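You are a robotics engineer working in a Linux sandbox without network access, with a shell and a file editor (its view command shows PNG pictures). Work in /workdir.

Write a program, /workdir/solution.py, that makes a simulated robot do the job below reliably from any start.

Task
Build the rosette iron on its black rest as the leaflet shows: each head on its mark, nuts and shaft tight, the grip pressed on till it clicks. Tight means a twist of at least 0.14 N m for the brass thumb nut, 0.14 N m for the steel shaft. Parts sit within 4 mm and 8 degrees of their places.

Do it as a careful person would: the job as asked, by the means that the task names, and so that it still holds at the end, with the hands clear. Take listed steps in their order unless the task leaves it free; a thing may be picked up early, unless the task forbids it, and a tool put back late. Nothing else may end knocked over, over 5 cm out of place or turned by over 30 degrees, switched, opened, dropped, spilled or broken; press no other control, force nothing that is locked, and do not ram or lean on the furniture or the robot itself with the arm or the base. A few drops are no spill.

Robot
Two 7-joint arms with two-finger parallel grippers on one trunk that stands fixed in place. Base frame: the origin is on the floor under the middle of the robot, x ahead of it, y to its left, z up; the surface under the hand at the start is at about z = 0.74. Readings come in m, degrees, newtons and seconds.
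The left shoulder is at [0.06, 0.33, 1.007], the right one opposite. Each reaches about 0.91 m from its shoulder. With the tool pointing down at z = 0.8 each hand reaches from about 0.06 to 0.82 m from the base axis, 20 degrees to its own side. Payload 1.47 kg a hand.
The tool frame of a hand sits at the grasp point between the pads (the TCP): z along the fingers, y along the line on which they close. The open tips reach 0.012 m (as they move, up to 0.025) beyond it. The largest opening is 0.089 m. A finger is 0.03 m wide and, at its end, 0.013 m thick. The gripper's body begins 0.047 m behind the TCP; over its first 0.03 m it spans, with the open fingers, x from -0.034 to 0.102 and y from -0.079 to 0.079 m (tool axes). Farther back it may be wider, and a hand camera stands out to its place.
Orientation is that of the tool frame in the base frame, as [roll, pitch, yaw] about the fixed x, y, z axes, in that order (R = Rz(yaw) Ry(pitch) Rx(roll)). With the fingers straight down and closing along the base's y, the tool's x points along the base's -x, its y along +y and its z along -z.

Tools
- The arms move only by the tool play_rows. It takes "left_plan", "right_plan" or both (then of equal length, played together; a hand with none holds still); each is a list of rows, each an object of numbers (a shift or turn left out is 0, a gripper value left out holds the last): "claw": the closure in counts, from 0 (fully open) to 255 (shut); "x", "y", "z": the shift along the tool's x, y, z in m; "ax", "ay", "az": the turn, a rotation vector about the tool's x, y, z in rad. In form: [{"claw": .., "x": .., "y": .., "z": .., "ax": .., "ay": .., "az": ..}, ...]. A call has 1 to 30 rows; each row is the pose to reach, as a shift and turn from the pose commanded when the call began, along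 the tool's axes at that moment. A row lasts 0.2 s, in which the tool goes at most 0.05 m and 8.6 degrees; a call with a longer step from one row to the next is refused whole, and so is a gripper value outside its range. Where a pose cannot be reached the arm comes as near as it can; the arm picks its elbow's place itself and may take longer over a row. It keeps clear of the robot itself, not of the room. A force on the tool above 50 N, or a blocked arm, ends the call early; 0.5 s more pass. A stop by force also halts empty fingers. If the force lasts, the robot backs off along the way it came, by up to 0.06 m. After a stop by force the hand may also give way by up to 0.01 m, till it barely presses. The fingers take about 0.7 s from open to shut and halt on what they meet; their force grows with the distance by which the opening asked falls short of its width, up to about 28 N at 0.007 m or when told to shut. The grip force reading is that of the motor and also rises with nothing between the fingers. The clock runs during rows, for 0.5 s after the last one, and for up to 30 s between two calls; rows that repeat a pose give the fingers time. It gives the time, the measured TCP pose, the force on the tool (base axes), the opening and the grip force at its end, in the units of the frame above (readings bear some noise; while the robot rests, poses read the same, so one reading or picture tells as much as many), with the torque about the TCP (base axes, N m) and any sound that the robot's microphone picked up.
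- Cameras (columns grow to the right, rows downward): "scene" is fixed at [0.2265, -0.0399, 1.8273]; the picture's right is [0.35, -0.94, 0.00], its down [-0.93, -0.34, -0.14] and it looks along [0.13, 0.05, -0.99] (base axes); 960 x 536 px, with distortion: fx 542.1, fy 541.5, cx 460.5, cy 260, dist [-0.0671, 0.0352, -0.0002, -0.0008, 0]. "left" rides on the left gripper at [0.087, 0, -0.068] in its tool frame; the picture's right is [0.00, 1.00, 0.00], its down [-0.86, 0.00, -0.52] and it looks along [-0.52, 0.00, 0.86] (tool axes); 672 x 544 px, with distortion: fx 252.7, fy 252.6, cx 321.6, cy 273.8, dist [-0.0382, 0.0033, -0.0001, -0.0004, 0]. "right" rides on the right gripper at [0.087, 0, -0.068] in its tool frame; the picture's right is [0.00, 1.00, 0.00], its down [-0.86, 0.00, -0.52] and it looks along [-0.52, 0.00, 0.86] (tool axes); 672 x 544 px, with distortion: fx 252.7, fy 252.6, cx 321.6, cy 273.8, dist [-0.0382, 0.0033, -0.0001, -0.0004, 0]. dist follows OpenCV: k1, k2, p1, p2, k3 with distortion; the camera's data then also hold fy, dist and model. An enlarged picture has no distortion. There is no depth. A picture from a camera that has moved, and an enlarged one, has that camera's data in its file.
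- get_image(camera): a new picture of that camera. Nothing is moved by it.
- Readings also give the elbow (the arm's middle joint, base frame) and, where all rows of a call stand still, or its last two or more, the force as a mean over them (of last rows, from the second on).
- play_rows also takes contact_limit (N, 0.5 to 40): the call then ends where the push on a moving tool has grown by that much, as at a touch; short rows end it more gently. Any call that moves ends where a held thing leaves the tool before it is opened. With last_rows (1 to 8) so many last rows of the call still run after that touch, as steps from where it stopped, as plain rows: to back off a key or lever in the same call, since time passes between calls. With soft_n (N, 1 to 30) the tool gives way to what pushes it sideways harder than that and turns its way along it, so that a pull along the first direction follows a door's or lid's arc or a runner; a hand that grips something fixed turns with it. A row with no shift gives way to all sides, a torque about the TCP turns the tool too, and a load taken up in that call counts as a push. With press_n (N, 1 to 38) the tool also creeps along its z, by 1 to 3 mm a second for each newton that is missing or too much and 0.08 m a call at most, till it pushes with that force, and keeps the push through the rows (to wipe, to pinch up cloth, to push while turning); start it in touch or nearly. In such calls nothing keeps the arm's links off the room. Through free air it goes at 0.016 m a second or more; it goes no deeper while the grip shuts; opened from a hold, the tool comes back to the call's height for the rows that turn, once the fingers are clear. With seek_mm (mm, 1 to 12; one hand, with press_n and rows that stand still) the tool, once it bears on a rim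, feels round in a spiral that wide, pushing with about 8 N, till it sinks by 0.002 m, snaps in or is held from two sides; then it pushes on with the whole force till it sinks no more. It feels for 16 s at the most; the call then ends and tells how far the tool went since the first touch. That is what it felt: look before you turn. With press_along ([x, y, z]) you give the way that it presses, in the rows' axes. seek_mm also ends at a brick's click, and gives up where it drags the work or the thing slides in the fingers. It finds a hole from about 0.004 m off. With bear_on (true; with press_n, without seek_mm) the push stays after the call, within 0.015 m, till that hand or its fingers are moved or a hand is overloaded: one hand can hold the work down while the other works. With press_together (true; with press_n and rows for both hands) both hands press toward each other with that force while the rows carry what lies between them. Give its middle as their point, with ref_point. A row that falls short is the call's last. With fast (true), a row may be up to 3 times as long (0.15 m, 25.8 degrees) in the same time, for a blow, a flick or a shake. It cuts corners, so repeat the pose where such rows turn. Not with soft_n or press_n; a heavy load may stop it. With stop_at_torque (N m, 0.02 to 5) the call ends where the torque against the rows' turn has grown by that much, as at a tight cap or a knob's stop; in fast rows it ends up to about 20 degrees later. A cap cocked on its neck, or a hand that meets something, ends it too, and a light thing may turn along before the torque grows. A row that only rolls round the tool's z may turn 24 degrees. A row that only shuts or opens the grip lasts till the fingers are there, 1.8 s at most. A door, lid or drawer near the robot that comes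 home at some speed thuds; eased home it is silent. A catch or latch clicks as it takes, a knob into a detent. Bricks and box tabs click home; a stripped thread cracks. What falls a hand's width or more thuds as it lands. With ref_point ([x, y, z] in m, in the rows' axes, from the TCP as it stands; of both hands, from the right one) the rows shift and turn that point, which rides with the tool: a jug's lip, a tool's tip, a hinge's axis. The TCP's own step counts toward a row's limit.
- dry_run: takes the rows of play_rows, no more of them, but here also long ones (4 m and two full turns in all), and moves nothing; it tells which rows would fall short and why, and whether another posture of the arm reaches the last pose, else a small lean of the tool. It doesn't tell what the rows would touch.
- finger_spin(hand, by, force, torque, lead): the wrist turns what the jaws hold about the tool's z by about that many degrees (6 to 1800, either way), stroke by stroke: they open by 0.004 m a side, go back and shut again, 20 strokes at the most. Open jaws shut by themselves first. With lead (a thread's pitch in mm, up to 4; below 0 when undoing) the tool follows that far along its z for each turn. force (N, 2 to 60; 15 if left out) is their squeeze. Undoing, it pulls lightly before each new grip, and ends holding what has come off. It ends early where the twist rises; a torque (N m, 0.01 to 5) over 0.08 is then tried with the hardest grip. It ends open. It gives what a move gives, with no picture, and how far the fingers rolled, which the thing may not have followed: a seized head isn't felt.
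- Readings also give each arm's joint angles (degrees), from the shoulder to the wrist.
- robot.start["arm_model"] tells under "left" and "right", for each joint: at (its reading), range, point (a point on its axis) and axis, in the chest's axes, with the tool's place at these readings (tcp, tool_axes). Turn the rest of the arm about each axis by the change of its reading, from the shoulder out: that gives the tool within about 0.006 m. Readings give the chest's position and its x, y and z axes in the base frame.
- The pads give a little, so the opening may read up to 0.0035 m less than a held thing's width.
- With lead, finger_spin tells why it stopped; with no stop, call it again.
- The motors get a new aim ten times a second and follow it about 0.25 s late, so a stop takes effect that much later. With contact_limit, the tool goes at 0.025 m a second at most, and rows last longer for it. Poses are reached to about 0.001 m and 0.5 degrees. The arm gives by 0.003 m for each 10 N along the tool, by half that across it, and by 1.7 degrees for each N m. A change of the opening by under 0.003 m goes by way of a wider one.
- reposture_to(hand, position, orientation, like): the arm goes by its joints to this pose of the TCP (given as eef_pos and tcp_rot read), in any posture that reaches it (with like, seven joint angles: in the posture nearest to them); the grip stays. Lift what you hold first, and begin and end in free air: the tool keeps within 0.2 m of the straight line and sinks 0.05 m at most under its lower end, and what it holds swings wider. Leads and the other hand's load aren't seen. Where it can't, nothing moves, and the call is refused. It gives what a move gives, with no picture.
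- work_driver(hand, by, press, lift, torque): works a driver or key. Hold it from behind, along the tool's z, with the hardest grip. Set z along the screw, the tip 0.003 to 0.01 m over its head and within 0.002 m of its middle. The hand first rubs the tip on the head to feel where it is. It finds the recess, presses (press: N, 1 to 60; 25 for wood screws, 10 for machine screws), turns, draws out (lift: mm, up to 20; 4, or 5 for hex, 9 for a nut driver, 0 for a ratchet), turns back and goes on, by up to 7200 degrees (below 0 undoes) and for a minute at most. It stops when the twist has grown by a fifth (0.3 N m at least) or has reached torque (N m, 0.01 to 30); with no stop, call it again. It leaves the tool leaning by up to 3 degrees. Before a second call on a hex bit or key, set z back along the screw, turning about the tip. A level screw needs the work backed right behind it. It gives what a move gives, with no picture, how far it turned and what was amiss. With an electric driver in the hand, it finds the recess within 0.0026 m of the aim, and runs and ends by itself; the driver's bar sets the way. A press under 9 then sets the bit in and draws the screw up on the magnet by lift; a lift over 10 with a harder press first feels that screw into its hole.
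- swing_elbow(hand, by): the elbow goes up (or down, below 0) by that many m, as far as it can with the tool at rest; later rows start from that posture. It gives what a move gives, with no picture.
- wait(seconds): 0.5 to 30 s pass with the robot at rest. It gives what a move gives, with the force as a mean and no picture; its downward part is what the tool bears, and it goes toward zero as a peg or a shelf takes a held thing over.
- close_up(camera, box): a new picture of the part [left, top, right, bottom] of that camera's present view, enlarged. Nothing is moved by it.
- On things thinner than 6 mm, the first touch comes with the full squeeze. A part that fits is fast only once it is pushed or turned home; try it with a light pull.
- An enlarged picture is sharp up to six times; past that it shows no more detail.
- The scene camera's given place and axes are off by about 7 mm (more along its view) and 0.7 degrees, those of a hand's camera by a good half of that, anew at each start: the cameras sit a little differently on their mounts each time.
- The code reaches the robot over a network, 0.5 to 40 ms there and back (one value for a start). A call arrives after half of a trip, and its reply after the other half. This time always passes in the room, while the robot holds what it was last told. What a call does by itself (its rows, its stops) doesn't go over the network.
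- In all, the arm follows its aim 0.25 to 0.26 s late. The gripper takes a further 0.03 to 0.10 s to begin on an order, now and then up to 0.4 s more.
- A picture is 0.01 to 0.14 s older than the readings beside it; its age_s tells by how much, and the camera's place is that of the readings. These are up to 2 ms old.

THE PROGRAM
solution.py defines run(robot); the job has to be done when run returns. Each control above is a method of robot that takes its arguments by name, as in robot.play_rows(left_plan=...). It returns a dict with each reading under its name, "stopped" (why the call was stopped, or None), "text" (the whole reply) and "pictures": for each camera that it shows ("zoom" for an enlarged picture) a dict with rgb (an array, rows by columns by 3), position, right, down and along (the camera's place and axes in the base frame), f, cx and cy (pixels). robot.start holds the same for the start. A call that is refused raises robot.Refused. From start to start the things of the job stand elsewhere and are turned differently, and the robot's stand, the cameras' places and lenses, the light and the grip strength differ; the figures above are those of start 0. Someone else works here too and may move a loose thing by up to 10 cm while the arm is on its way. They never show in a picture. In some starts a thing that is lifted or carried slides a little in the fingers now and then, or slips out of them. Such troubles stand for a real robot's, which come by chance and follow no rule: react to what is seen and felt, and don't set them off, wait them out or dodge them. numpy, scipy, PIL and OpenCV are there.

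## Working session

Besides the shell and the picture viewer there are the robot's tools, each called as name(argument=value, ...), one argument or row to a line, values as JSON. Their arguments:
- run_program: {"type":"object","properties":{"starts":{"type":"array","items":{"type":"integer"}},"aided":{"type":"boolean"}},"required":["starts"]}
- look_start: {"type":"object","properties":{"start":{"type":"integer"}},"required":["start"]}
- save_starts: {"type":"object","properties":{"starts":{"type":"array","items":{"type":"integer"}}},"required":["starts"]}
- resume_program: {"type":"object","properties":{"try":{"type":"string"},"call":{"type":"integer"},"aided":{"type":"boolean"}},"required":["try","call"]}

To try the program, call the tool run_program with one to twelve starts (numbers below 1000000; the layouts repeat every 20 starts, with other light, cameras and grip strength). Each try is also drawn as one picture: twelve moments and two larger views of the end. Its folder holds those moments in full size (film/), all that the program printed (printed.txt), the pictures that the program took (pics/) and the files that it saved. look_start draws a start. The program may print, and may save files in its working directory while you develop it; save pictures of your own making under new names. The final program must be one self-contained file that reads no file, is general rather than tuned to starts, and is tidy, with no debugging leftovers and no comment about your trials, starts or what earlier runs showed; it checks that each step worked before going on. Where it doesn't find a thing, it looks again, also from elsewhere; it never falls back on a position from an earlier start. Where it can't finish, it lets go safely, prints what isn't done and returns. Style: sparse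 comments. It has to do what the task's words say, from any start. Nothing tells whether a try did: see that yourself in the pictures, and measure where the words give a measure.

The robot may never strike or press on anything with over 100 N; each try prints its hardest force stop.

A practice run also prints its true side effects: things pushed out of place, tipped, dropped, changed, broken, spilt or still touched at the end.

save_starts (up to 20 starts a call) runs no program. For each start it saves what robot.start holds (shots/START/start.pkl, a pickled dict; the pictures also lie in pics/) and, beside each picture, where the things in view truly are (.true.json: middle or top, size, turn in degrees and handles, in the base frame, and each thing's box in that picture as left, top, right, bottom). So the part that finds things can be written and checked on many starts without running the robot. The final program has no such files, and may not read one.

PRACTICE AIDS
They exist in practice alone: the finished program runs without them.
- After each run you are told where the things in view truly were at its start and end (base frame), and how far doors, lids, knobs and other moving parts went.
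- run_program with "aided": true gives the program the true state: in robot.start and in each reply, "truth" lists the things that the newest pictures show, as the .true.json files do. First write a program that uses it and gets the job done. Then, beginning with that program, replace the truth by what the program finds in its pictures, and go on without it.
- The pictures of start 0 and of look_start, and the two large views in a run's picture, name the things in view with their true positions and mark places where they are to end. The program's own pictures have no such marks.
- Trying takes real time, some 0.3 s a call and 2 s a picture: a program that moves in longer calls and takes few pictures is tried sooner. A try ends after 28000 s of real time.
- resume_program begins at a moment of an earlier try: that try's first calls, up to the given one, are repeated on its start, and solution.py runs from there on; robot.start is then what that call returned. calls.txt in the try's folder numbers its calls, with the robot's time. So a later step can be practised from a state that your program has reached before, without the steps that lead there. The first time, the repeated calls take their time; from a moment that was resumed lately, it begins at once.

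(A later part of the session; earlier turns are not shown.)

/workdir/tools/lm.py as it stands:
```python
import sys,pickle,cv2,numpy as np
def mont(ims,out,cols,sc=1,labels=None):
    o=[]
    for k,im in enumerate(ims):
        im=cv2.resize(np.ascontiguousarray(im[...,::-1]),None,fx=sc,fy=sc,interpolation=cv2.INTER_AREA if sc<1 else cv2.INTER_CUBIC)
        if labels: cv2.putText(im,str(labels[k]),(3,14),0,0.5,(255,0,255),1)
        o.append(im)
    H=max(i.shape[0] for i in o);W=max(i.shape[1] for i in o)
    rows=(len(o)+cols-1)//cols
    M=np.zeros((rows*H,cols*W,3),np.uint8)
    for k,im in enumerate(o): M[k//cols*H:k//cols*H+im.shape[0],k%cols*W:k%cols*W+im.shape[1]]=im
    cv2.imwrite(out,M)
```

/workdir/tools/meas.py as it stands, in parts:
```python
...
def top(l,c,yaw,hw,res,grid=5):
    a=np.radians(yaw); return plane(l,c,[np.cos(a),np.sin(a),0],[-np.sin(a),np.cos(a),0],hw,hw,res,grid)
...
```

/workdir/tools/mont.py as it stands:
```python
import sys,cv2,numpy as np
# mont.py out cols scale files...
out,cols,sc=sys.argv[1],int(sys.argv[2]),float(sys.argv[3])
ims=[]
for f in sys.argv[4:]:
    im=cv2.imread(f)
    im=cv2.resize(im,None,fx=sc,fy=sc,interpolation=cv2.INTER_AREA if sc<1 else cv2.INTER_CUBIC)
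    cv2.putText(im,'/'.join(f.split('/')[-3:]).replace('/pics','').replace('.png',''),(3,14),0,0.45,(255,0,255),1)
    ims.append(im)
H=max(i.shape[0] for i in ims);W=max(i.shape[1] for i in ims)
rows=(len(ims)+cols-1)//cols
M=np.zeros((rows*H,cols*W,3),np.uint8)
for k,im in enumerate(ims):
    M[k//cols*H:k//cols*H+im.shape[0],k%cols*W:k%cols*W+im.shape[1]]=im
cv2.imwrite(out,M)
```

View /workdir/start0/pics/000_scene.png

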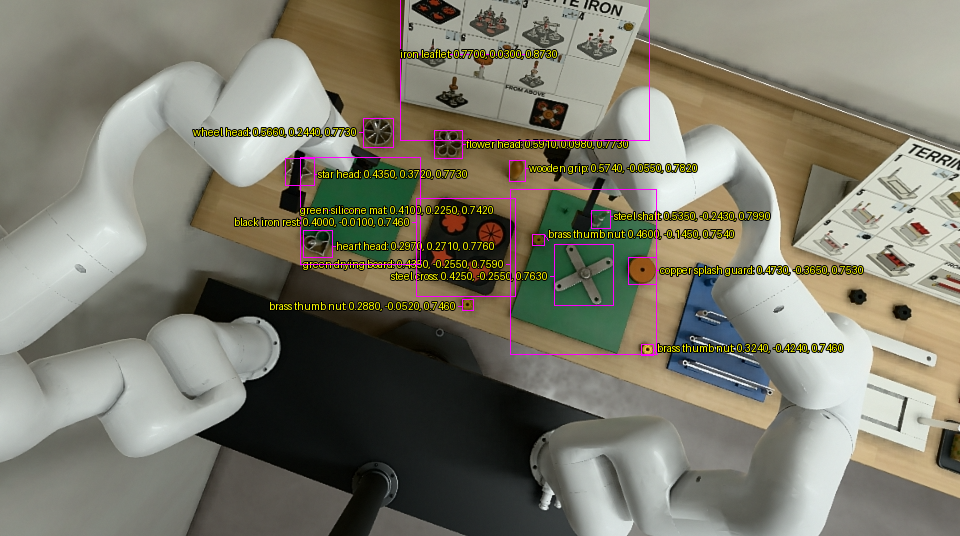

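View /workdir/start0/pics/000_right.png

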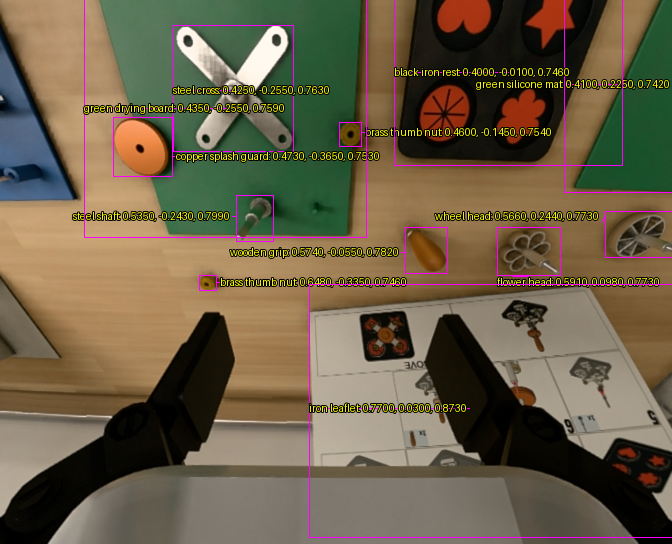

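```bash
cd /workdir; python3 -c "
import pickle,numpy as np,json,glob
np.set_printoptions(precision=3,suppress=True,linewidth=200)
for i in range(20):
    s=pickle.load(open(f'shots/{i}/start.pkl','rb'))
    T={}
    for f in glob.glob(f'shots/{i}/**/*.true.json',recursive=True):
        j=json.load(open(f))
        for t in (j if isinstance(j,list) else j.get('things',j)):
            T[t['name']]=t
    print(i,'rest',T.get('black iron rest',{}).get('centre'),'L',s['left_eef_pos'],s['left_joint angles'],'R',s['right_eef_pos'],s['right_joint angles'], s['chest position'])
print(list(T.values())[:3], list(T))
"; ls shots/0 shots/0/*
```

```text
0 rest [0.4, -0.01, 0.746] L [0.4089, 0.2169, 1.0522] [37.3, -22.9, -15.9, 124.4, -6.3, 77.7, -156.0] R [0.5323, -0.1685, 0.9779] [-54.0, 40.6, 92.5, 106.3, -41.4, 79.3, -131.5] [-0.0001, 0.0001, 1.0071]
1 rest [0.5, 0.14, 0.746] L [0.4041, 0.2257, 1.084] [36.4, -24.0, -15.3, 120.1, -6.2, 83.1, -156.9] R [0.4419, -0.1372, 1.0197] [56.6, -11.0, -27.5, 118.6, -5.3, 71.2, -148.8] [-0.0, -0.0001, 1.007]
2 rest [0.45, -0.01, 0.746] L [0.4118, 0.2108, 1.0591] [37.6, -21.8, -15.6, 122.5, -5.8, 78.7, -155.7] R [0.4302, -0.1705, 1.0585] [84.3, -25.4, -49.7, 116.5, -19.4, 81.0, -139.3] [-0.0, -0.0001, 1.0071]
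3 rest [0.45, 0.14, 0.746] L [0.36, 0.291, 1.0853] [69.0, -49.2, -37.5, 126.2, -27.6, 95.7, -140.7] R [0.4624, -0.0208, 1.0737] [27.6, 5.8, 10.6, 92.6, -1.1, 81.7, -141.6] [0.0, 0.0001, 1.007]
4 rest [0.45, -0.01, 0.746] L [0.4365, 0.1538, 1.0204] [39.8, -12.3, -13.4, 120.8, -3.0, 71.2, -152.3] R [0.5531, -0.2317, 0.9829] [-60.9, 34.6, 88.7, 105.4, -35.7, 76.6, -143.1] [-0.0001, -0.0, 1.0071]
5 rest None L [0.5002, 0.4366, 1.0761] [-28.7, -5.3, 14.3, 104.7, 1.3, 80.4, 165.3] R [0.446, -0.1233, 1.0612] [43.1, -8.3, -13.8, 110.2, -2.0, 77.9, -150.1] [-0.0, -0.0001, 1.0068]
6 rest None L [0.3806, 0.0928, 1.0644] [42.9, -15.7, -5.5, 117.1, -1.5, 78.5, -142.1] R [0.4812, -0.3582, 1.0106] [73.5, -30.4, -64.4, 119.5, -28.0, 76.4, -160.4] [-0.0001, -0.0002, 1.0071]
7 rest [0.5, -0.01, 0.746] L [0.4347, 0.1596, 1.016] [39.6, -13.1, -13.7, 122.2, -3.3, 70.6, -152.7] R [0.3723, -0.1205, 1.0829] [60.9, -21.7, -21.9, 117.6, -8.0, 82.7, -138.6] [-0.0002, 0.0001, 1.0071]
8 rest [0.45, 0.14, 0.746] L [0.4342, 0.2467, 1.0182] [74.3, -31.5, -50.3, 125.8, -24.4, 76.8, -145.5] R [0.6124, -0.211, 0.9847] [-27.6, 24.9, 49.5, 90.6, -19.5, 73.5, -155.2] [0.0001, -0.0001, 1.007]
9 rest [0.5, 0.09, 0.746] L [0.4632, 0.2523, 1.0384] [72.6, -23.6, -52.0, 118.4, -18.9, 77.4, -152.6] R [0.4372, -0.1517, 1.0042] [83.3, -19.3, -51.6, 122.3, -16.0, 70.7, -141.3] [0.0001, 0.0001, 1.0071]
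10 rest None L [0.5533, 0.0867, 0.998] [-4.2, 17.2, 35.6, 93.6, -10.4, 72.5, -146.7] R [0.4968, -0.39, 1.0021] [-76.4, -15.8, 62.6, 118.0, 14.9, 70.0, 160.1] [0.0002, -0.0, 1.0071]
11 rest [0.4, -0.06, 0.746] L [0.4627, 0.0022, 1.0597] [24.8, 8.3, 15.7, 92.1, -2.3, 80.0, -139.2] R [0.4111, -0.3408, 1.0222] [-60.5, -38.6, 45.2, 130.2, 26.7, 80.2, 152.8] [-0.0001, -0.0, 1.007]
12 rest [0.45, 0.09, 0.746] L [0.3891, 0.2507, 1.0726] [75.8, -42.4, -42.5, 123.8, -27.1, 90.1, -138.3] R [0.386, -0.0665, 1.0789] [37.4, -11.6, 1.4, 110.9, 0.3, 80.7, -141.3] [0.0, 0.0, 1.007]
13 rest [0.4, -0.06, 0.746] L [0.4482, 0.1158, 1.0327] [41.1, -7.0, -11.5, 113.6, -1.5, 73.3, -149.9] R [0.4528, -0.211, 0.9841] [96.9, -37.9, -65.7, 124.6, -35.3, 76.1, -133.7] [0.0001, -0.0, 1.007]
14 rest [0.5, 0.09, 0.746] L [0.3722, 0.275, 1.0853] [62.9, -41.7, -35.1, 125.0, -22.5, 91.0, -145.2] R [0.4423, -0.1356, 1.0389] [55.1, -10.9, -25.8, 115.5, -4.9, 74.4, -148.9] [0.0, 0.0001, 1.0068]
15 rest [0.45, 0.14, 0.746] L [0.511, 0.413, 1.0203] [62.6, 63.4, -113.0, 107.2, 57.2, 101.7, 126.4] R [0.4582, -0.0658, 0.9906] [29.1, 0.7, 4.5, 112.2, -0.1, 67.1, -146.4] [-0.0001, 0.0002, 1.0069]
16 rest [0.5, 0.09, 0.746] L [0.6111, 0.2476, 0.994] [-27.5, 20.9, 43.4, 91.7, -14.8, 73.3, -161.6] R [0.4365, -0.1547, 1.05] [86.2, -22.1, -51.6, 115.9, -17.6, 78.7, -139.7] [0.0001, -0.0001, 1.0069]
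17 rest [0.45, -0.01, 0.746] L [0.453, 0.0944, 1.0189] [28.5, -3.8, 2.3, 112.6, 0.2, 71.2, -149.2] R [0.4148, -0.2052, 1.0811] [79.9, -31.8, -45.3, 117.1, -22.1, 86.8, -139.4] [-0.0001, 0.0001, 1.007]
18 rest [0.4, -0.06, 0.746] L [0.4505, 0.1057, 1.0073] [28.0, -5.0, 1.9, 115.8, 0.1, 69.1, -150.2] R [0.3811, -0.2632, 1.0854] [74.0, -44.2, -40.5, 123.1, -27.0, 93.0, -139.0] [-0.0001, 0.0, 1.0068]
19 rest [0.4, 0.09, 0.746] L [0.3953, 0.2405, 1.0803] [35.5, -26.7, -15.8, 122.7, -7.1, 83.2, -157.9] R [0.4467, -0.1214, 1.0477] [42.9, -8.0, -13.5, 112.2, -1.9, 75.6, -150.0] [-0.0, -0.0001, 1.0071]
[{'name': 'star head', 'centre': [0.416, 0.263, 0.778], 'size': [0.057, 0.054, 0.066], 'yaw': -104.0, 'tilt': 0, 'foot_top_z': [0.745, 0.811], 'box': [318, 184, 352, 221]}, {'name': 'heart head', 'centre': [0.514, 0.233, 0.773], 'size': [0.058, 0.049, 0.066], 'yaw': 161.0, 'tilt': 0, 'foot_top_z': [0.74, 0.806], 'box': [302, 239, 331, 274]}, {'name': 'wheel head', 'centre': [0.366, 0.482, 0.777], 'size': [0.06, 0.06, 0.066], 'yaw': 130.0, 'tilt': 8, 'foot_top_z': [0.738, 0.815], 'box': [455, 149, 507, 192]}] ['star head', 'heart head', 'wheel head', 'flower head', 'steel cross', 'copper splash guard', 'brass thumb nut', 'steel shaft', 'wooden grip', 'green drying board', 'green silicone mat', 'black iron rest', 'yellow mould pin']
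shots/0/start.pkl

shots/0:
pics
start.pkl

shots/0/pics:
000_left.json
000_left.png
000_left.true.json
000_right.json
000_right.png
000_right.true.json
000_scene.json
000_scene.png
000_scene.true.json
```

```bash
cd /workdir; cat > tools/ld.py <<'E'
import sys,pickle,cv2,numpy as np
sys.path.insert(0,'/workdir/tools')
from lm import mont
np.set_printoptions(precision=3,suppress=True,linewidth=200)
def load(run):
    L=pickle.load(open(f'/workdir/runs/{run}/log.pkl','rb'))
    for l in L:
        if l['pic']['rgb'].ndim<3: l['pic']['rgb']=cv2.imdecode(l['pic']['rgb'],1)
    return L
E
python3 - <<'E'
import sys; sys.path.insert(0,'tools')
from ld import *
L=load('010_start29')
S=[l for l in L if l['tag']=='survey']
mont([l['pic']['rgb'] for l in S],'v/a.png',4,0.7)
S=[l for l in L if l['tag'] not in('survey','rest')]
mont([l['pic']['rgb'] for l in S],'v/b.png',6,0.48,[l['tag'] for l in S])
E
```

```text
(no output)
```

View /workdir/v/a.png

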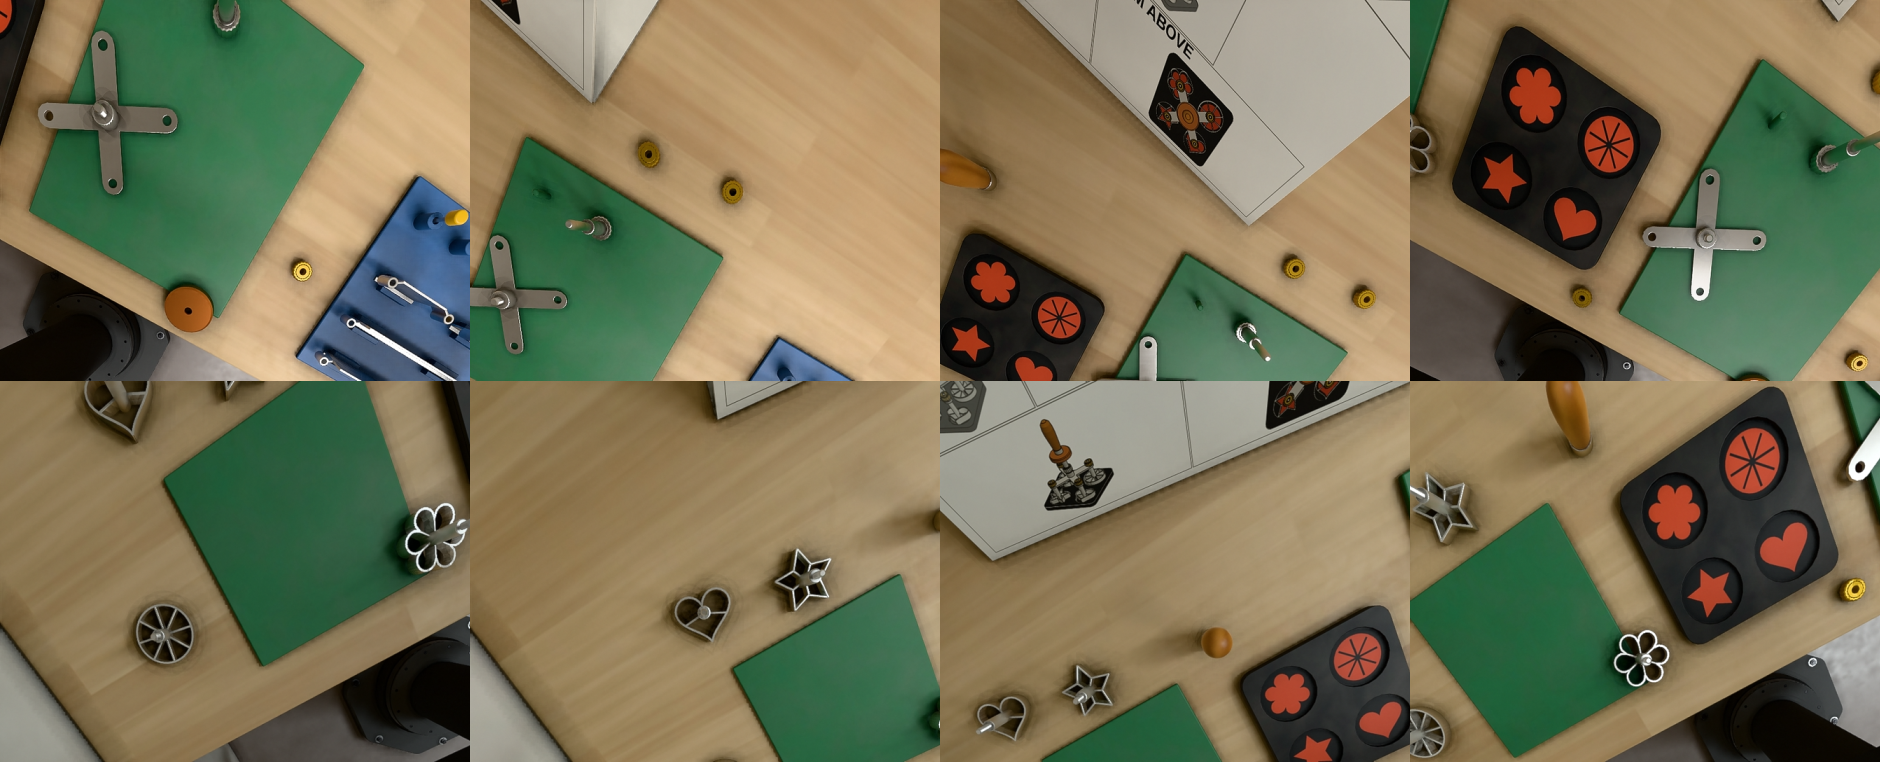

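View /workdir/v/b.png

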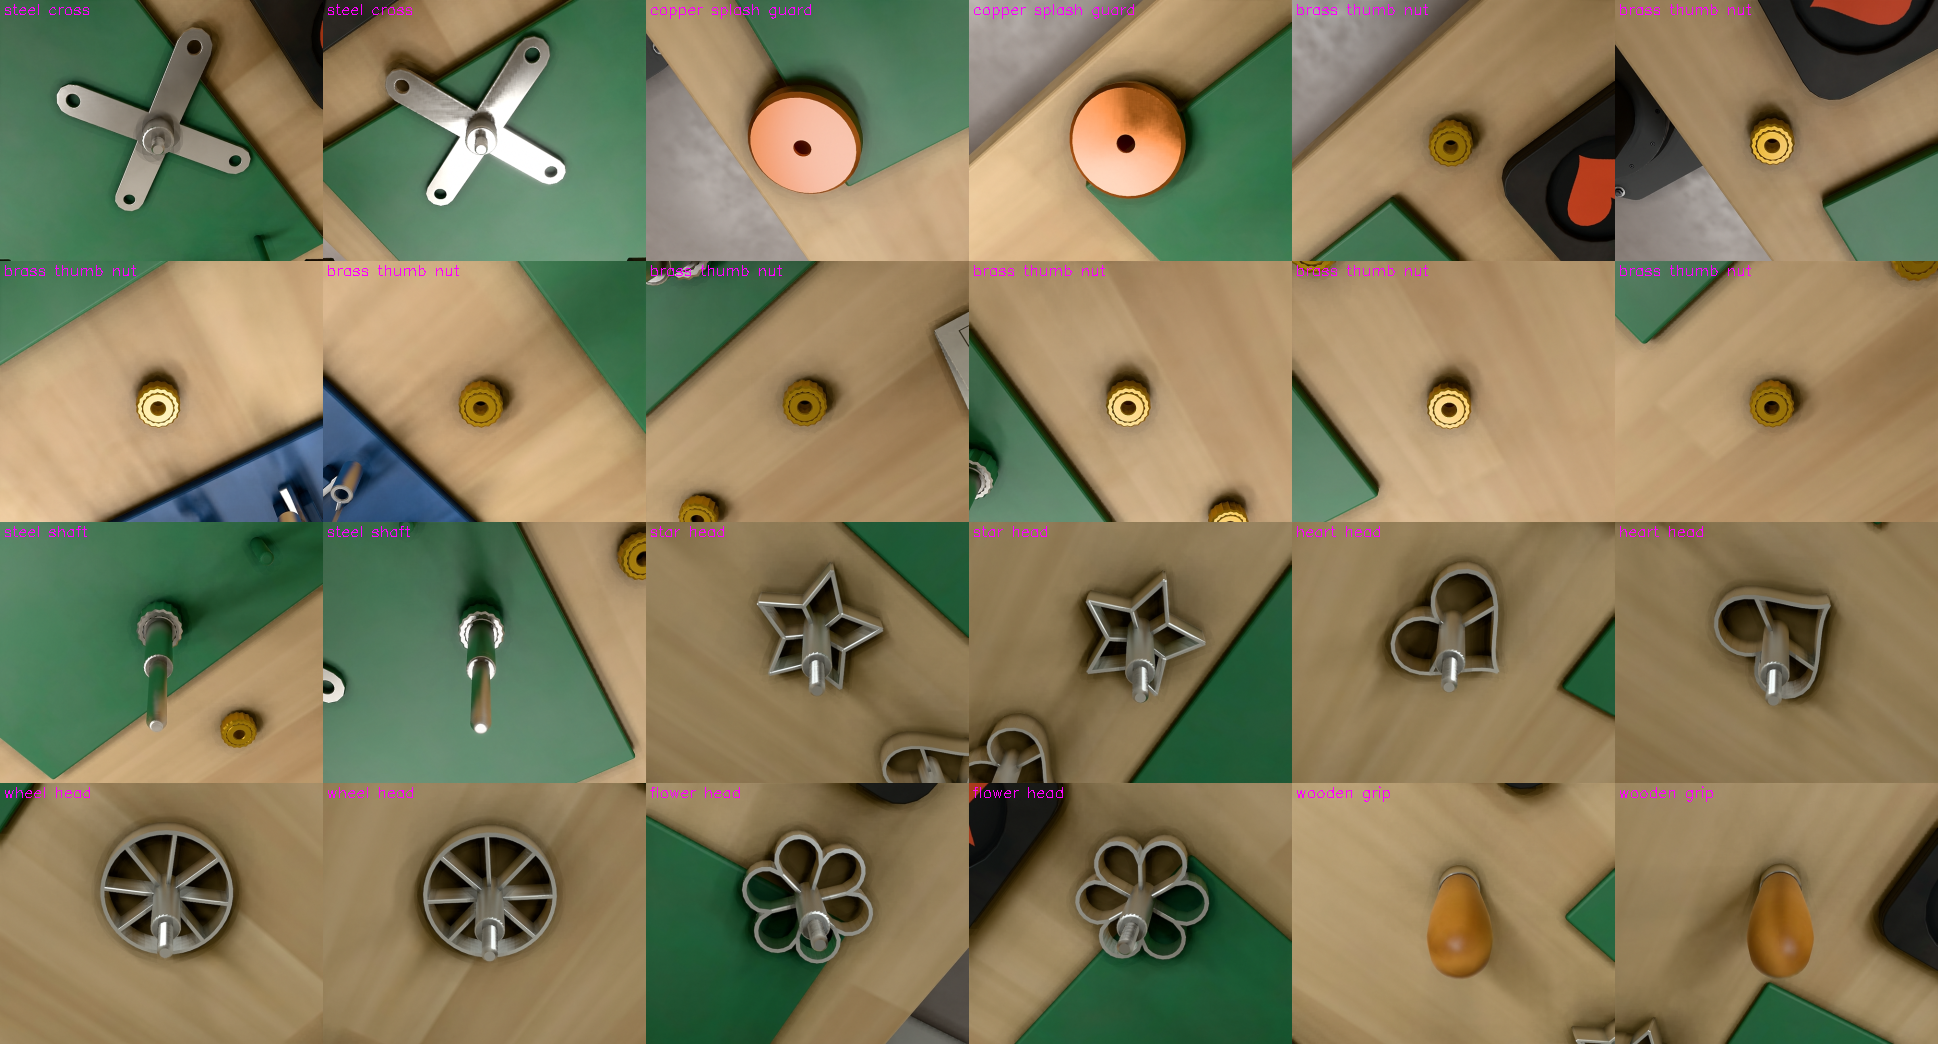

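```bash
cd /workdir; python3 - <<'E'
import sys; sys.path.insert(0,'tools')
from ld import *
ims=[]
for r in (20,23,25,38,39):
    L=load(f'010_start{r}')
    ims+=[l['pic']['rgb'] for l in L if l['tag']=='survey']
mont(ims,'v/a.png',8,0.36)
E
```

```text
(no output)
```

View /workdir/v/a.png

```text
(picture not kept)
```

```bash
cd /workdir; python3 - <<'E'
import sys; sys.path.insert(0,'tools')
from ld import *
for r in (29,):
    L=load(f'010_start{r}')
    for l in L:
        h=l['h'];s=l['last']
        print(h[0],l['tag'][:8].ljust(8),np.array(s[h+'_eef_pos']),np.round(s[h+'_tcp_rot']),np.round(s[h+'_joint angles']),np.array(s[h+'_elbow']))
E
```

```text
r survey   [ 0.409 -0.275  1.041] [180. -12.  30.] [  6. -34.   0. 138.   6.  64. -26.] [-0.058 -0.342  1.281]
r survey   [ 0.61  -0.275  1.042] [180. -12.  30.] [  5.   6.  -1. 101.   6.  62. -29.] [ 0.138 -0.324  1.295]
r survey   [ 0.611 -0.055  1.04 ] [180. -12.  30.] [20. 18.  8. 86. -2. 65. -2.] [ 0.188 -0.275  1.27 ]
r survey   [ 0.41  -0.059  1.043] [180. -12.  30.] [ 24. -17.  13. 125.   2.  60.   6.] [ 0.022 -0.336  1.301]
r rest     [0.444 0.097 0.918] [-180.  -22.  -10.] [ 32.  18.  25. 108. -35.  52.  86.] [ 0.162 -0.24   1.273]
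r rest     [0.524 0.095 0.905] [180.   5.  10.] [ 23.  42.  30.  71. -17.  76.  41.] [ 0.263 -0.217  1.193]
r rest     [0.497 0.07  0.909] [180. -10.  80.] [  0.  29.  47. 101. -19.  52. -27.] [ 0.232 -0.293  1.246]
r rest     [0.548 0.062 0.92 ] [180. -22. 150.] [   2.   56.   56.   62.  -22.   86. -102.] [ 0.317 -0.279  1.148]
r rest     [0.477 0.103 0.907] [180.   5. 150.] [  8.  39.  53.  89. -38.  70. -81.] [ 0.262 -0.256  1.214]
r steel cr [ 0.515 -0.081  0.896] [-180.   -0.  140.] [-26.  25.  61. 111. -26.  59. -93.] [ 0.214 -0.355  1.26 ]
r steel cr [ 0.515 -0.081  0.895] [-180.    0.   60.] [-13.  19.  45. 112. -16.  56. -20.] [ 0.194 -0.321  1.274]
r copper s [ 0.388 -0.237  0.898] [-180.   -0.   60.] [-22. -24.  37. 148.  18.  53. -59.] [-0.004 -0.267  1.292]
r copper s [ 0.39  -0.235  0.894] [-180.    0.  140.] [  -8.  -21.   24.  149.   10.   51. -132.] [ 0.006 -0.303  1.298]
r brass th [0.392 0.001 0.898] [-180.    0.  140.] [  3.   6.  43. 123.  -6.  52. -91.] [ 0.128 -0.292  1.295]
r brass th [0.392 0.004 0.894] [-180.    0.   60.] [  9.   6.  37. 123.  -5.  52. -11.] [ 0.129 -0.288  1.294]
r brass th [ 0.488 -0.325  0.896] [-180.    0.   60.] [-11.  -3.  12. 132.   1.  50. -60.] [ 0.099 -0.328  1.301]
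r brass th [ 0.489 -0.323  0.896] [180.   0. 140.] [  -9.   -2.   10.  132.    1.   50. -139.] [ 0.1   -0.326  1.301]
r brass th [ 0.721 -0.15   0.896] [180.   0. 140.] [   7.   50.   16.   55.  -13.   75. -119.] [ 0.315 -0.285  1.154]
r brass th [ 0.722 -0.153  0.894] [180.   0.  60.] [ 13.  50.   4.  55.  -3.  75. -44.] [ 0.31  -0.269  1.152]
r brass th [ 0.734 -0.246  0.896] [-180.    0.   60.] [  6.  48.   3.  58.  -2.  74. -52.] [ 0.311 -0.304  1.165]
r brass th [ 0.735 -0.243  0.895] [180.   0. 140.] [  -2.   49.   17.   58.  -13.   74. -127.] [ 0.313 -0.323  1.163]
r steel sh [ 0.635 -0.139  0.921] [180.   0. 140.] [   2.   30.   21.   86.  -12.   66. -115.] [ 0.247 -0.304  1.238]
r steel sh [ 0.634 -0.143  0.919] [-180.    0.   60.] [ 12.  29.   8.  86.  -4.  66. -39.] [ 0.239 -0.285  1.238]
l survey   [0.407 0.457 1.041] [-180.  -12.  -30.] [  6. -31. -26. 133.  -5.  67. -46.] [-0.047  0.364  1.282]
l survey   [0.609 0.455 1.039] [180. -12. -30.] [ 11.  11. -30.  96.  15.  68. -53.] [0.165 0.338 1.287]
l survey   [0.608 0.233 1.038] [-180.  -12.  -30.] [ 25.   7. -18. 101.   7.  62. -25.] [0.144 0.308 1.296]
l survey   [0.409 0.236 1.044] [-180.  -12.  -30.] [ 29. -34. -13. 137.  -5.  64. -10.] [-0.04   0.396  1.279]
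l rest     [0.446 0.079 0.922] [180. -22.  10.] [ 19.  -8.  19. 138. -24.  36.  66.] [0.063 0.309 1.304]
l rest     [0.526 0.084 0.905] [180.   5. -10.] [ 15.  18.  14. 104.  -3.  63.  20.] [0.191 0.285 1.272]
l rest     [0.496 0.112 0.908] [180. -10. -80.] [  4.   4.  20. 124.  10.  47. -63.] [0.128 0.308 1.297]
l rest     [0.549 0.118 0.92 ] [-180.  -22. -150.] [  -2.   28.   24.   89.    6.   79. -132.] [0.244 0.319 1.239]
l rest     [0.478 0.076 0.905] [-180.    5. -150.] [   7.    7.   26.  121.   -9.   51. -111.] [0.137 0.299 1.294]
l star hea [0.655 0.318 0.896] [ 180.    0. -140.] [ -10.   28.   14.   92.   -7.   61. -134.] [0.247 0.349 1.243]
l star hea [0.653 0.317 0.895] [180.   0. -60.] [  0.  28.   1.  92.  -0.  61. -58.] [0.244 0.328 1.244]
l heart he [0.67  0.418 0.897] [180.   0. -60.] [ -8.  32.  -1.  85.   0.  64. -69.] [0.258 0.358 1.227]
l heart he [0.67  0.419 0.895] [ 180.    0. -140.] [ -17.   32.   11.   85.   -7.   63. -144.] [0.25  0.377 1.228]
l wheel he [0.491 0.494 0.896] [-180.    0. -140.] [ -29.    3.    8.  126.   -1.   51. -160.] [0.122 0.358 1.3  ]
l wheel he [0.492 0.494 0.895] [180.   0. -60.] [-26.   4.   5. 125.  -1.  51. -80.] [0.124 0.355 1.295]
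l flower h [0.439 0.222 0.894] [180.   0. -60.] [ -8.  -9.  23. 139.   5.  50. -48.] [0.066 0.312 1.301]
l flower h [0.439 0.221 0.896] [ 180.    0. -140.] [   1.   -9.   15.  139.    3.   50. -126.] [0.061 0.317 1.305]
l wooden g [0.635 0.175 0.921] [ 180.    0. -140.] [   3.   27.   15.   89.   -8.   65. -120.] [0.238 0.304 1.244]
l wooden g [0.633 0.176 0.919] [180.   0. -60.] [ 13.  26.   3.  90.  -1.  64. -44.] [0.233 0.29  1.249]
```

```bash
cd /workdir; ls runs/005_start2/pics runs/007_start2/pics runs/009_start2/pics | grep -v json | tr '\n' ' '; python3 tools/mont.py v/a.png 3 0.9 $(ls runs/005_start2/pics/*zoom.png | head -3) runs/007_start2/pics/067*.png runs/009_start2/pics/009*.png runs/009_start2/pics/032*.png
```

```text
runs/005_start2/pics: 000_left.png 000_right.png 000_scene.png 012_zoom.png 020_zoom.png 033_zoom.png 043_zoom.png 058_zoom.png 066_zoom.png 079_zoom.png 088_zoom.png 094_zoom.png  runs/007_start2/pics: 000_left.png 000_right.png 000_scene.png 066_zoom.png 067_zoom.png 070_zoom.png  runs/009_start2/pics: 000_left.png 000_right.png 000_scene.png 007_zoom.png 009_zoom.png 014_zoom.png 017_zoom.png 020_zoom.png 023_zoom.png 032_zoom.png 035_zoom.png 038_zoom.png 041_zoom.png 044_zoom.png 
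```

View /workdir/v/a.png

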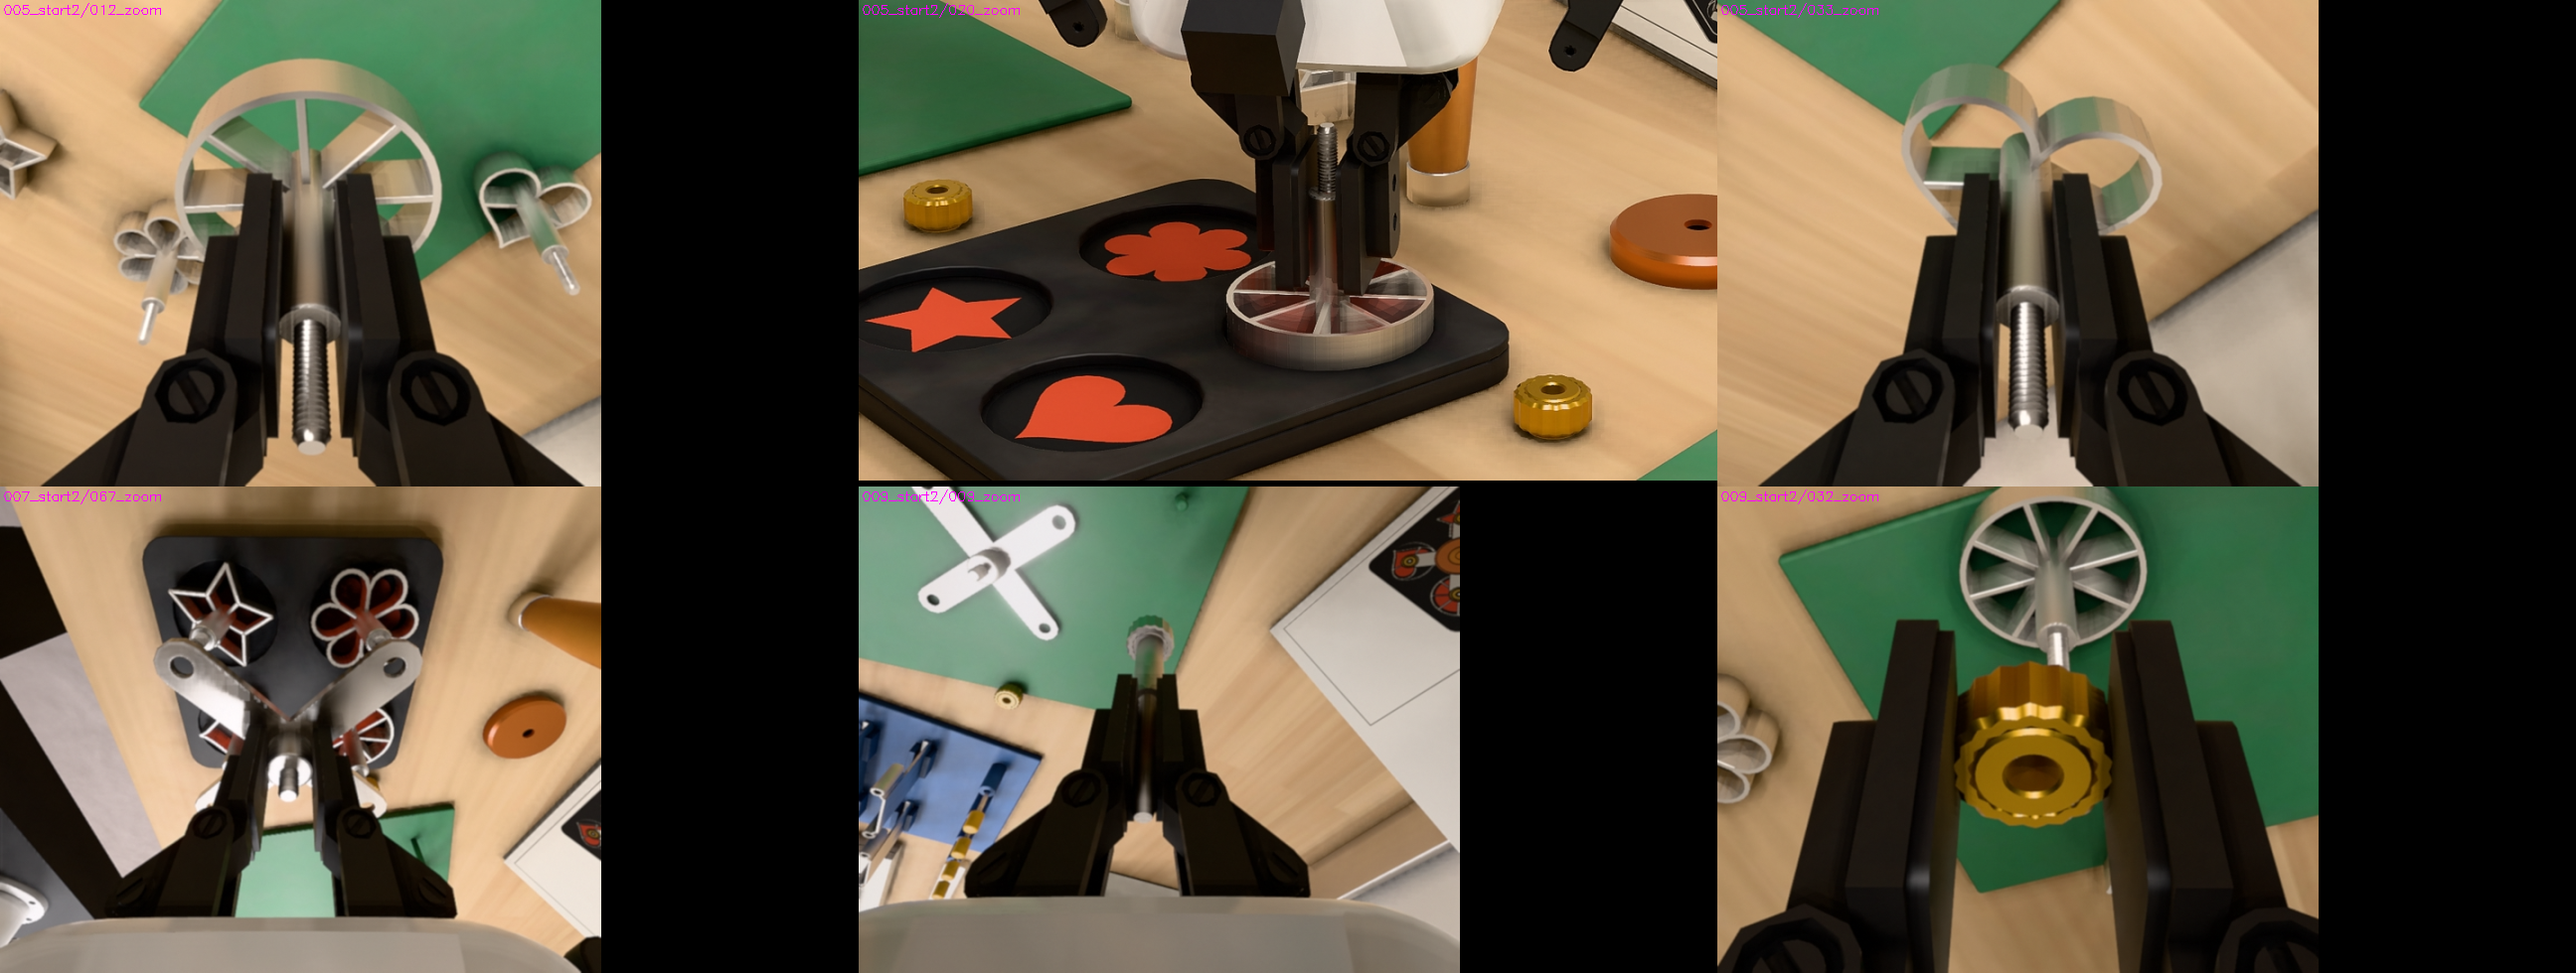

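```bash
cd /workdir; cat tools/meas.py | head -60; python3 - <<'E'
import sys,glob,json; sys.path.insert(0,'tools')
from ld import *
L=load('004_start2')
for i,l in enumerate(L):
    if l['tag']!='rest': print(i,l['tag'],l['h'],round(l['pic']['f']),np.round(l['pic']['position'],3),end=' | ')
print()
for i in range(20):
    s=pickle.load(open(f'shots/{i}/start.pkl','rb'))
    o=[]
    for c in ('left','right'):
        im=s['pictures'][c]['rgb'].astype(float)[:300].reshape(-1,3)
        r,g,b=im.T
        m=(r>60)&(g<0.92*r)&(g>0.68*r)&(b<0.85*g)&(b>0.5*g)
        o.append(np.r_[np.median(r[m]),np.median(g[m]/r[m]),np.median(b[m]/r[m]),m.mean()])
    print(i,np.round(o[0],2),np.round(o[1],2))
E
```

```text
from cal0 import *
C=pickle.load(open('cal2.pkl','rb')); C['scene']=np.zeros(7)
def proj(l,P):
    pic=l['pic']; p,R=cam(pic,C[l['h']][:6]); d=(P-p)@R
    return np.stack([d[...,0]/d[...,2]*pic['f']+pic['cx'],d[...,1]/d[...,2]*pic['f']+pic['cy']],-1)
def plane(l,c,e1,e2,hw,hh,res,grid=5):
    u,v=np.meshgrid(np.arange(-hw,hw,res),np.arange(-hh,hh,res))
    P=np.array(c)+1e-3*(u[...,None]*np.array(e1)-v[...,None]*np.array(e2))
    uv=proj(l,P).astype(np.float32)
    im=cv2.remap(l['pic']['rgb'],uv[...,0],uv[...,1],cv2.INTER_CUBIC)
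    o=im.copy()
    if grid:
      for g in range(-int(hw//grid)*grid,int(hw)+1,grid):
        x=int(round((g+hw)/res)); cv2.line(o,(x,0),(x,im.shape[0]),(0,255,255) if g else (255,0,0),1)
      for g in range(-int(hh//grid)*grid,int(hh)+1,grid):
        x=int(round((g+hh)/res)); cv2.line(o,(0,x),(im.shape[1],x),(0,255,255) if g else (255,0,0),1)
    return cv2.addWeighted(im,0.7,o,0.3,0)
def top(l,c,yaw,hw,res,grid=5):
    a=np.radians(yaw); return plane(l,c,[np.cos(a),np.sin(a),0],[-np.sin(a),np.cos(a),0],hw,hw,res,grid)
def side(l,c,hw,hh,res,grid=5):
    d=np.array(c)-l['pic']['position']; e=np.array([d[1],-d[0],0]); e/=np.linalg.norm(e)
    return plane(l,c,e,[0,0,1],hw,hh,res,grid)
if __name__=='__main__':
    mont([top(L[22],[0.45,-0.01,0.7485],-90,85,0.18,10),L[3]['pic']['rgb']],'v/a.png',2)
    print([(i,l['tag'],l['h']) for i,l in enumerate(L) if l['h']=='scene'])
    mont([side(L[42],[0.483,-0.293,0.763],25,25,0.1),side(L[43],[0.515,-0.122,0.746],20,25,0.1),side(L[44],[0.63,-0.056,0.745],35,25,0.1)],'v/c.png',3)
    mont([side(L[45],[0.587,-0.256,0.799],20,60,0.12),side(L[46],[0.595,0.034,0.782],20,60,0.12),side(L[47],[0.472,0.196,0.778],40,60,0.12)],'v/b.png',3)
12 cross right 719 [ 0.482 -0.292  0.994] | 13 cross right 747 [ 0.347 -0.27   0.952] | 14 nut right 1445 [ 0.514 -0.121  0.983] | 15 nut right 1510 [ 0.38  -0.098  0.942] | 16 guard right 1443 [ 0.629 -0.058  0.984] | 17 guard right 1503 [ 0.494 -0.032  0.941] | 18 shaft right 960 [ 0.589 -0.255  1.04 ] | 19 shaft right 1002 [ 0.45  -0.233  0.996] | 20 grip right 963 [0.583 0.015 1.025] | 21 grip right 1002 [0.459 0.058 0.987] | 34 star left 1443 [0.624 0.121 0.999] | 35 star left 1510 [0.488 0.096 0.956] | 36 heart left 1440 [0.481 0.348 1.002] | 37 heart left 1505 [0.347 0.323 0.961] | 38 wheel left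 1460 [0.472 0.196 1.004] | 39 wheel left 1510 [0.337 0.172 0.96 ] | 40 flower left 1442 [0.626 0.227 1.   ] | 41 flower left 1503 [0.49  0.205 0.955] | 42 cross scene 4083 [ 0.01  -0.734  1.121] | 43 nut scene 4130 [ 0.01  -0.734  1.121] | 44 guard scene 4138 [ 0.01  -0.734  1.121] | 45 shaft scene 4136 [ 0.01  -0.734  1.121] | 46 grip scene 4172 [ 0.01  -0.734  1.121] | 47 wheel scene 4126 [ 0.01  -0.734  1.121] | 
0 [138.     0.85   0.57   0.4 ] [151.     0.79   0.52   0.47]
1 [136.     0.81   0.57   0.37] [151.     0.85   0.62   0.3 ]
2 [193.     0.81   0.58   0.34] [204.     0.82   0.62   0.37]
3 [134.     0.81   0.55   0.38] [158.     0.79   0.52   0.51]
4 [149.     0.78   0.51   0.45] [162.     0.77   0.52   0.42]
5 [140.     0.8    0.51   0.47] [188.     0.82   0.58   0.51]
6 [126.     0.79   0.51   0.41] [179.     0.82   0.56   0.44]
7 [119.     0.8    0.53   0.3 ] [116.     0.82   0.56   0.21]
8 [149.     0.81   0.56   0.4 ] [160.     0.83   0.63   0.43]
9 [147.     0.81   0.54   0.39] [183.     0.82   0.6    0.34]
10 [135.     0.81   0.51   0.52] [167.     0.79   0.55   0.43]
11 [129.     0.84   0.55   0.56] [160.     0.83   0.59   0.4 ]
12 [132.     0.82   0.56   0.34] [157.     0.84   0.6    0.34]
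13 [154.     0.81   0.54   0.56] [157.     0.8    0.54   0.51]
14 [155.     0.8    0.56   0.27] [158.     0.9    0.65   0.18]
15 [132.     0.77   0.51   0.62] [177.     0.87   0.62   0.39]
16 [133.     0.88   0.63   0.5 ] [161.     0.88   0.67   0.24]
17 [130.     0.82   0.54   0.42] [179.     0.85   0.61   0.37]
18 [150.     0.78   0.47   0.55] [140.     0.8    0.52   0.37]
19 [173.     0.83   0.54   0.42] [165.     0.84   0.55   0.51]
```

```bash
cd /workdir; python3 - <<'E'
import sys,json; sys.path.insert(0,'tools')
from meas import *
for l in L:
    if 'thing' in l: pass
T={}
for c in ('scene','left','right'):
    for t in json.load(open(f'shots/2/pics/000_{c}.true.json')): T[t['name']]=t
for n,t in T.items(): print(n,t['centre'],t['yaw'],t['tilt'],t['foot_top_z'])
ims=[]
for i,n in ((34,'star'),(36,'heart'),(38,'wheel'),(40,'flower')):
    t=T[n+' head']; ims.append(top(L[i],[*t['centre'][:2],t['foot_top_z'][0]+0.014],t['yaw'],36,0.08))
mont(ims,'v/a.png',2)
E
```

```text
Traceback (most recent call last):
  File "<stdin>", line 7, in <module>
TypeError: string indices must be integers, not 'str'
```

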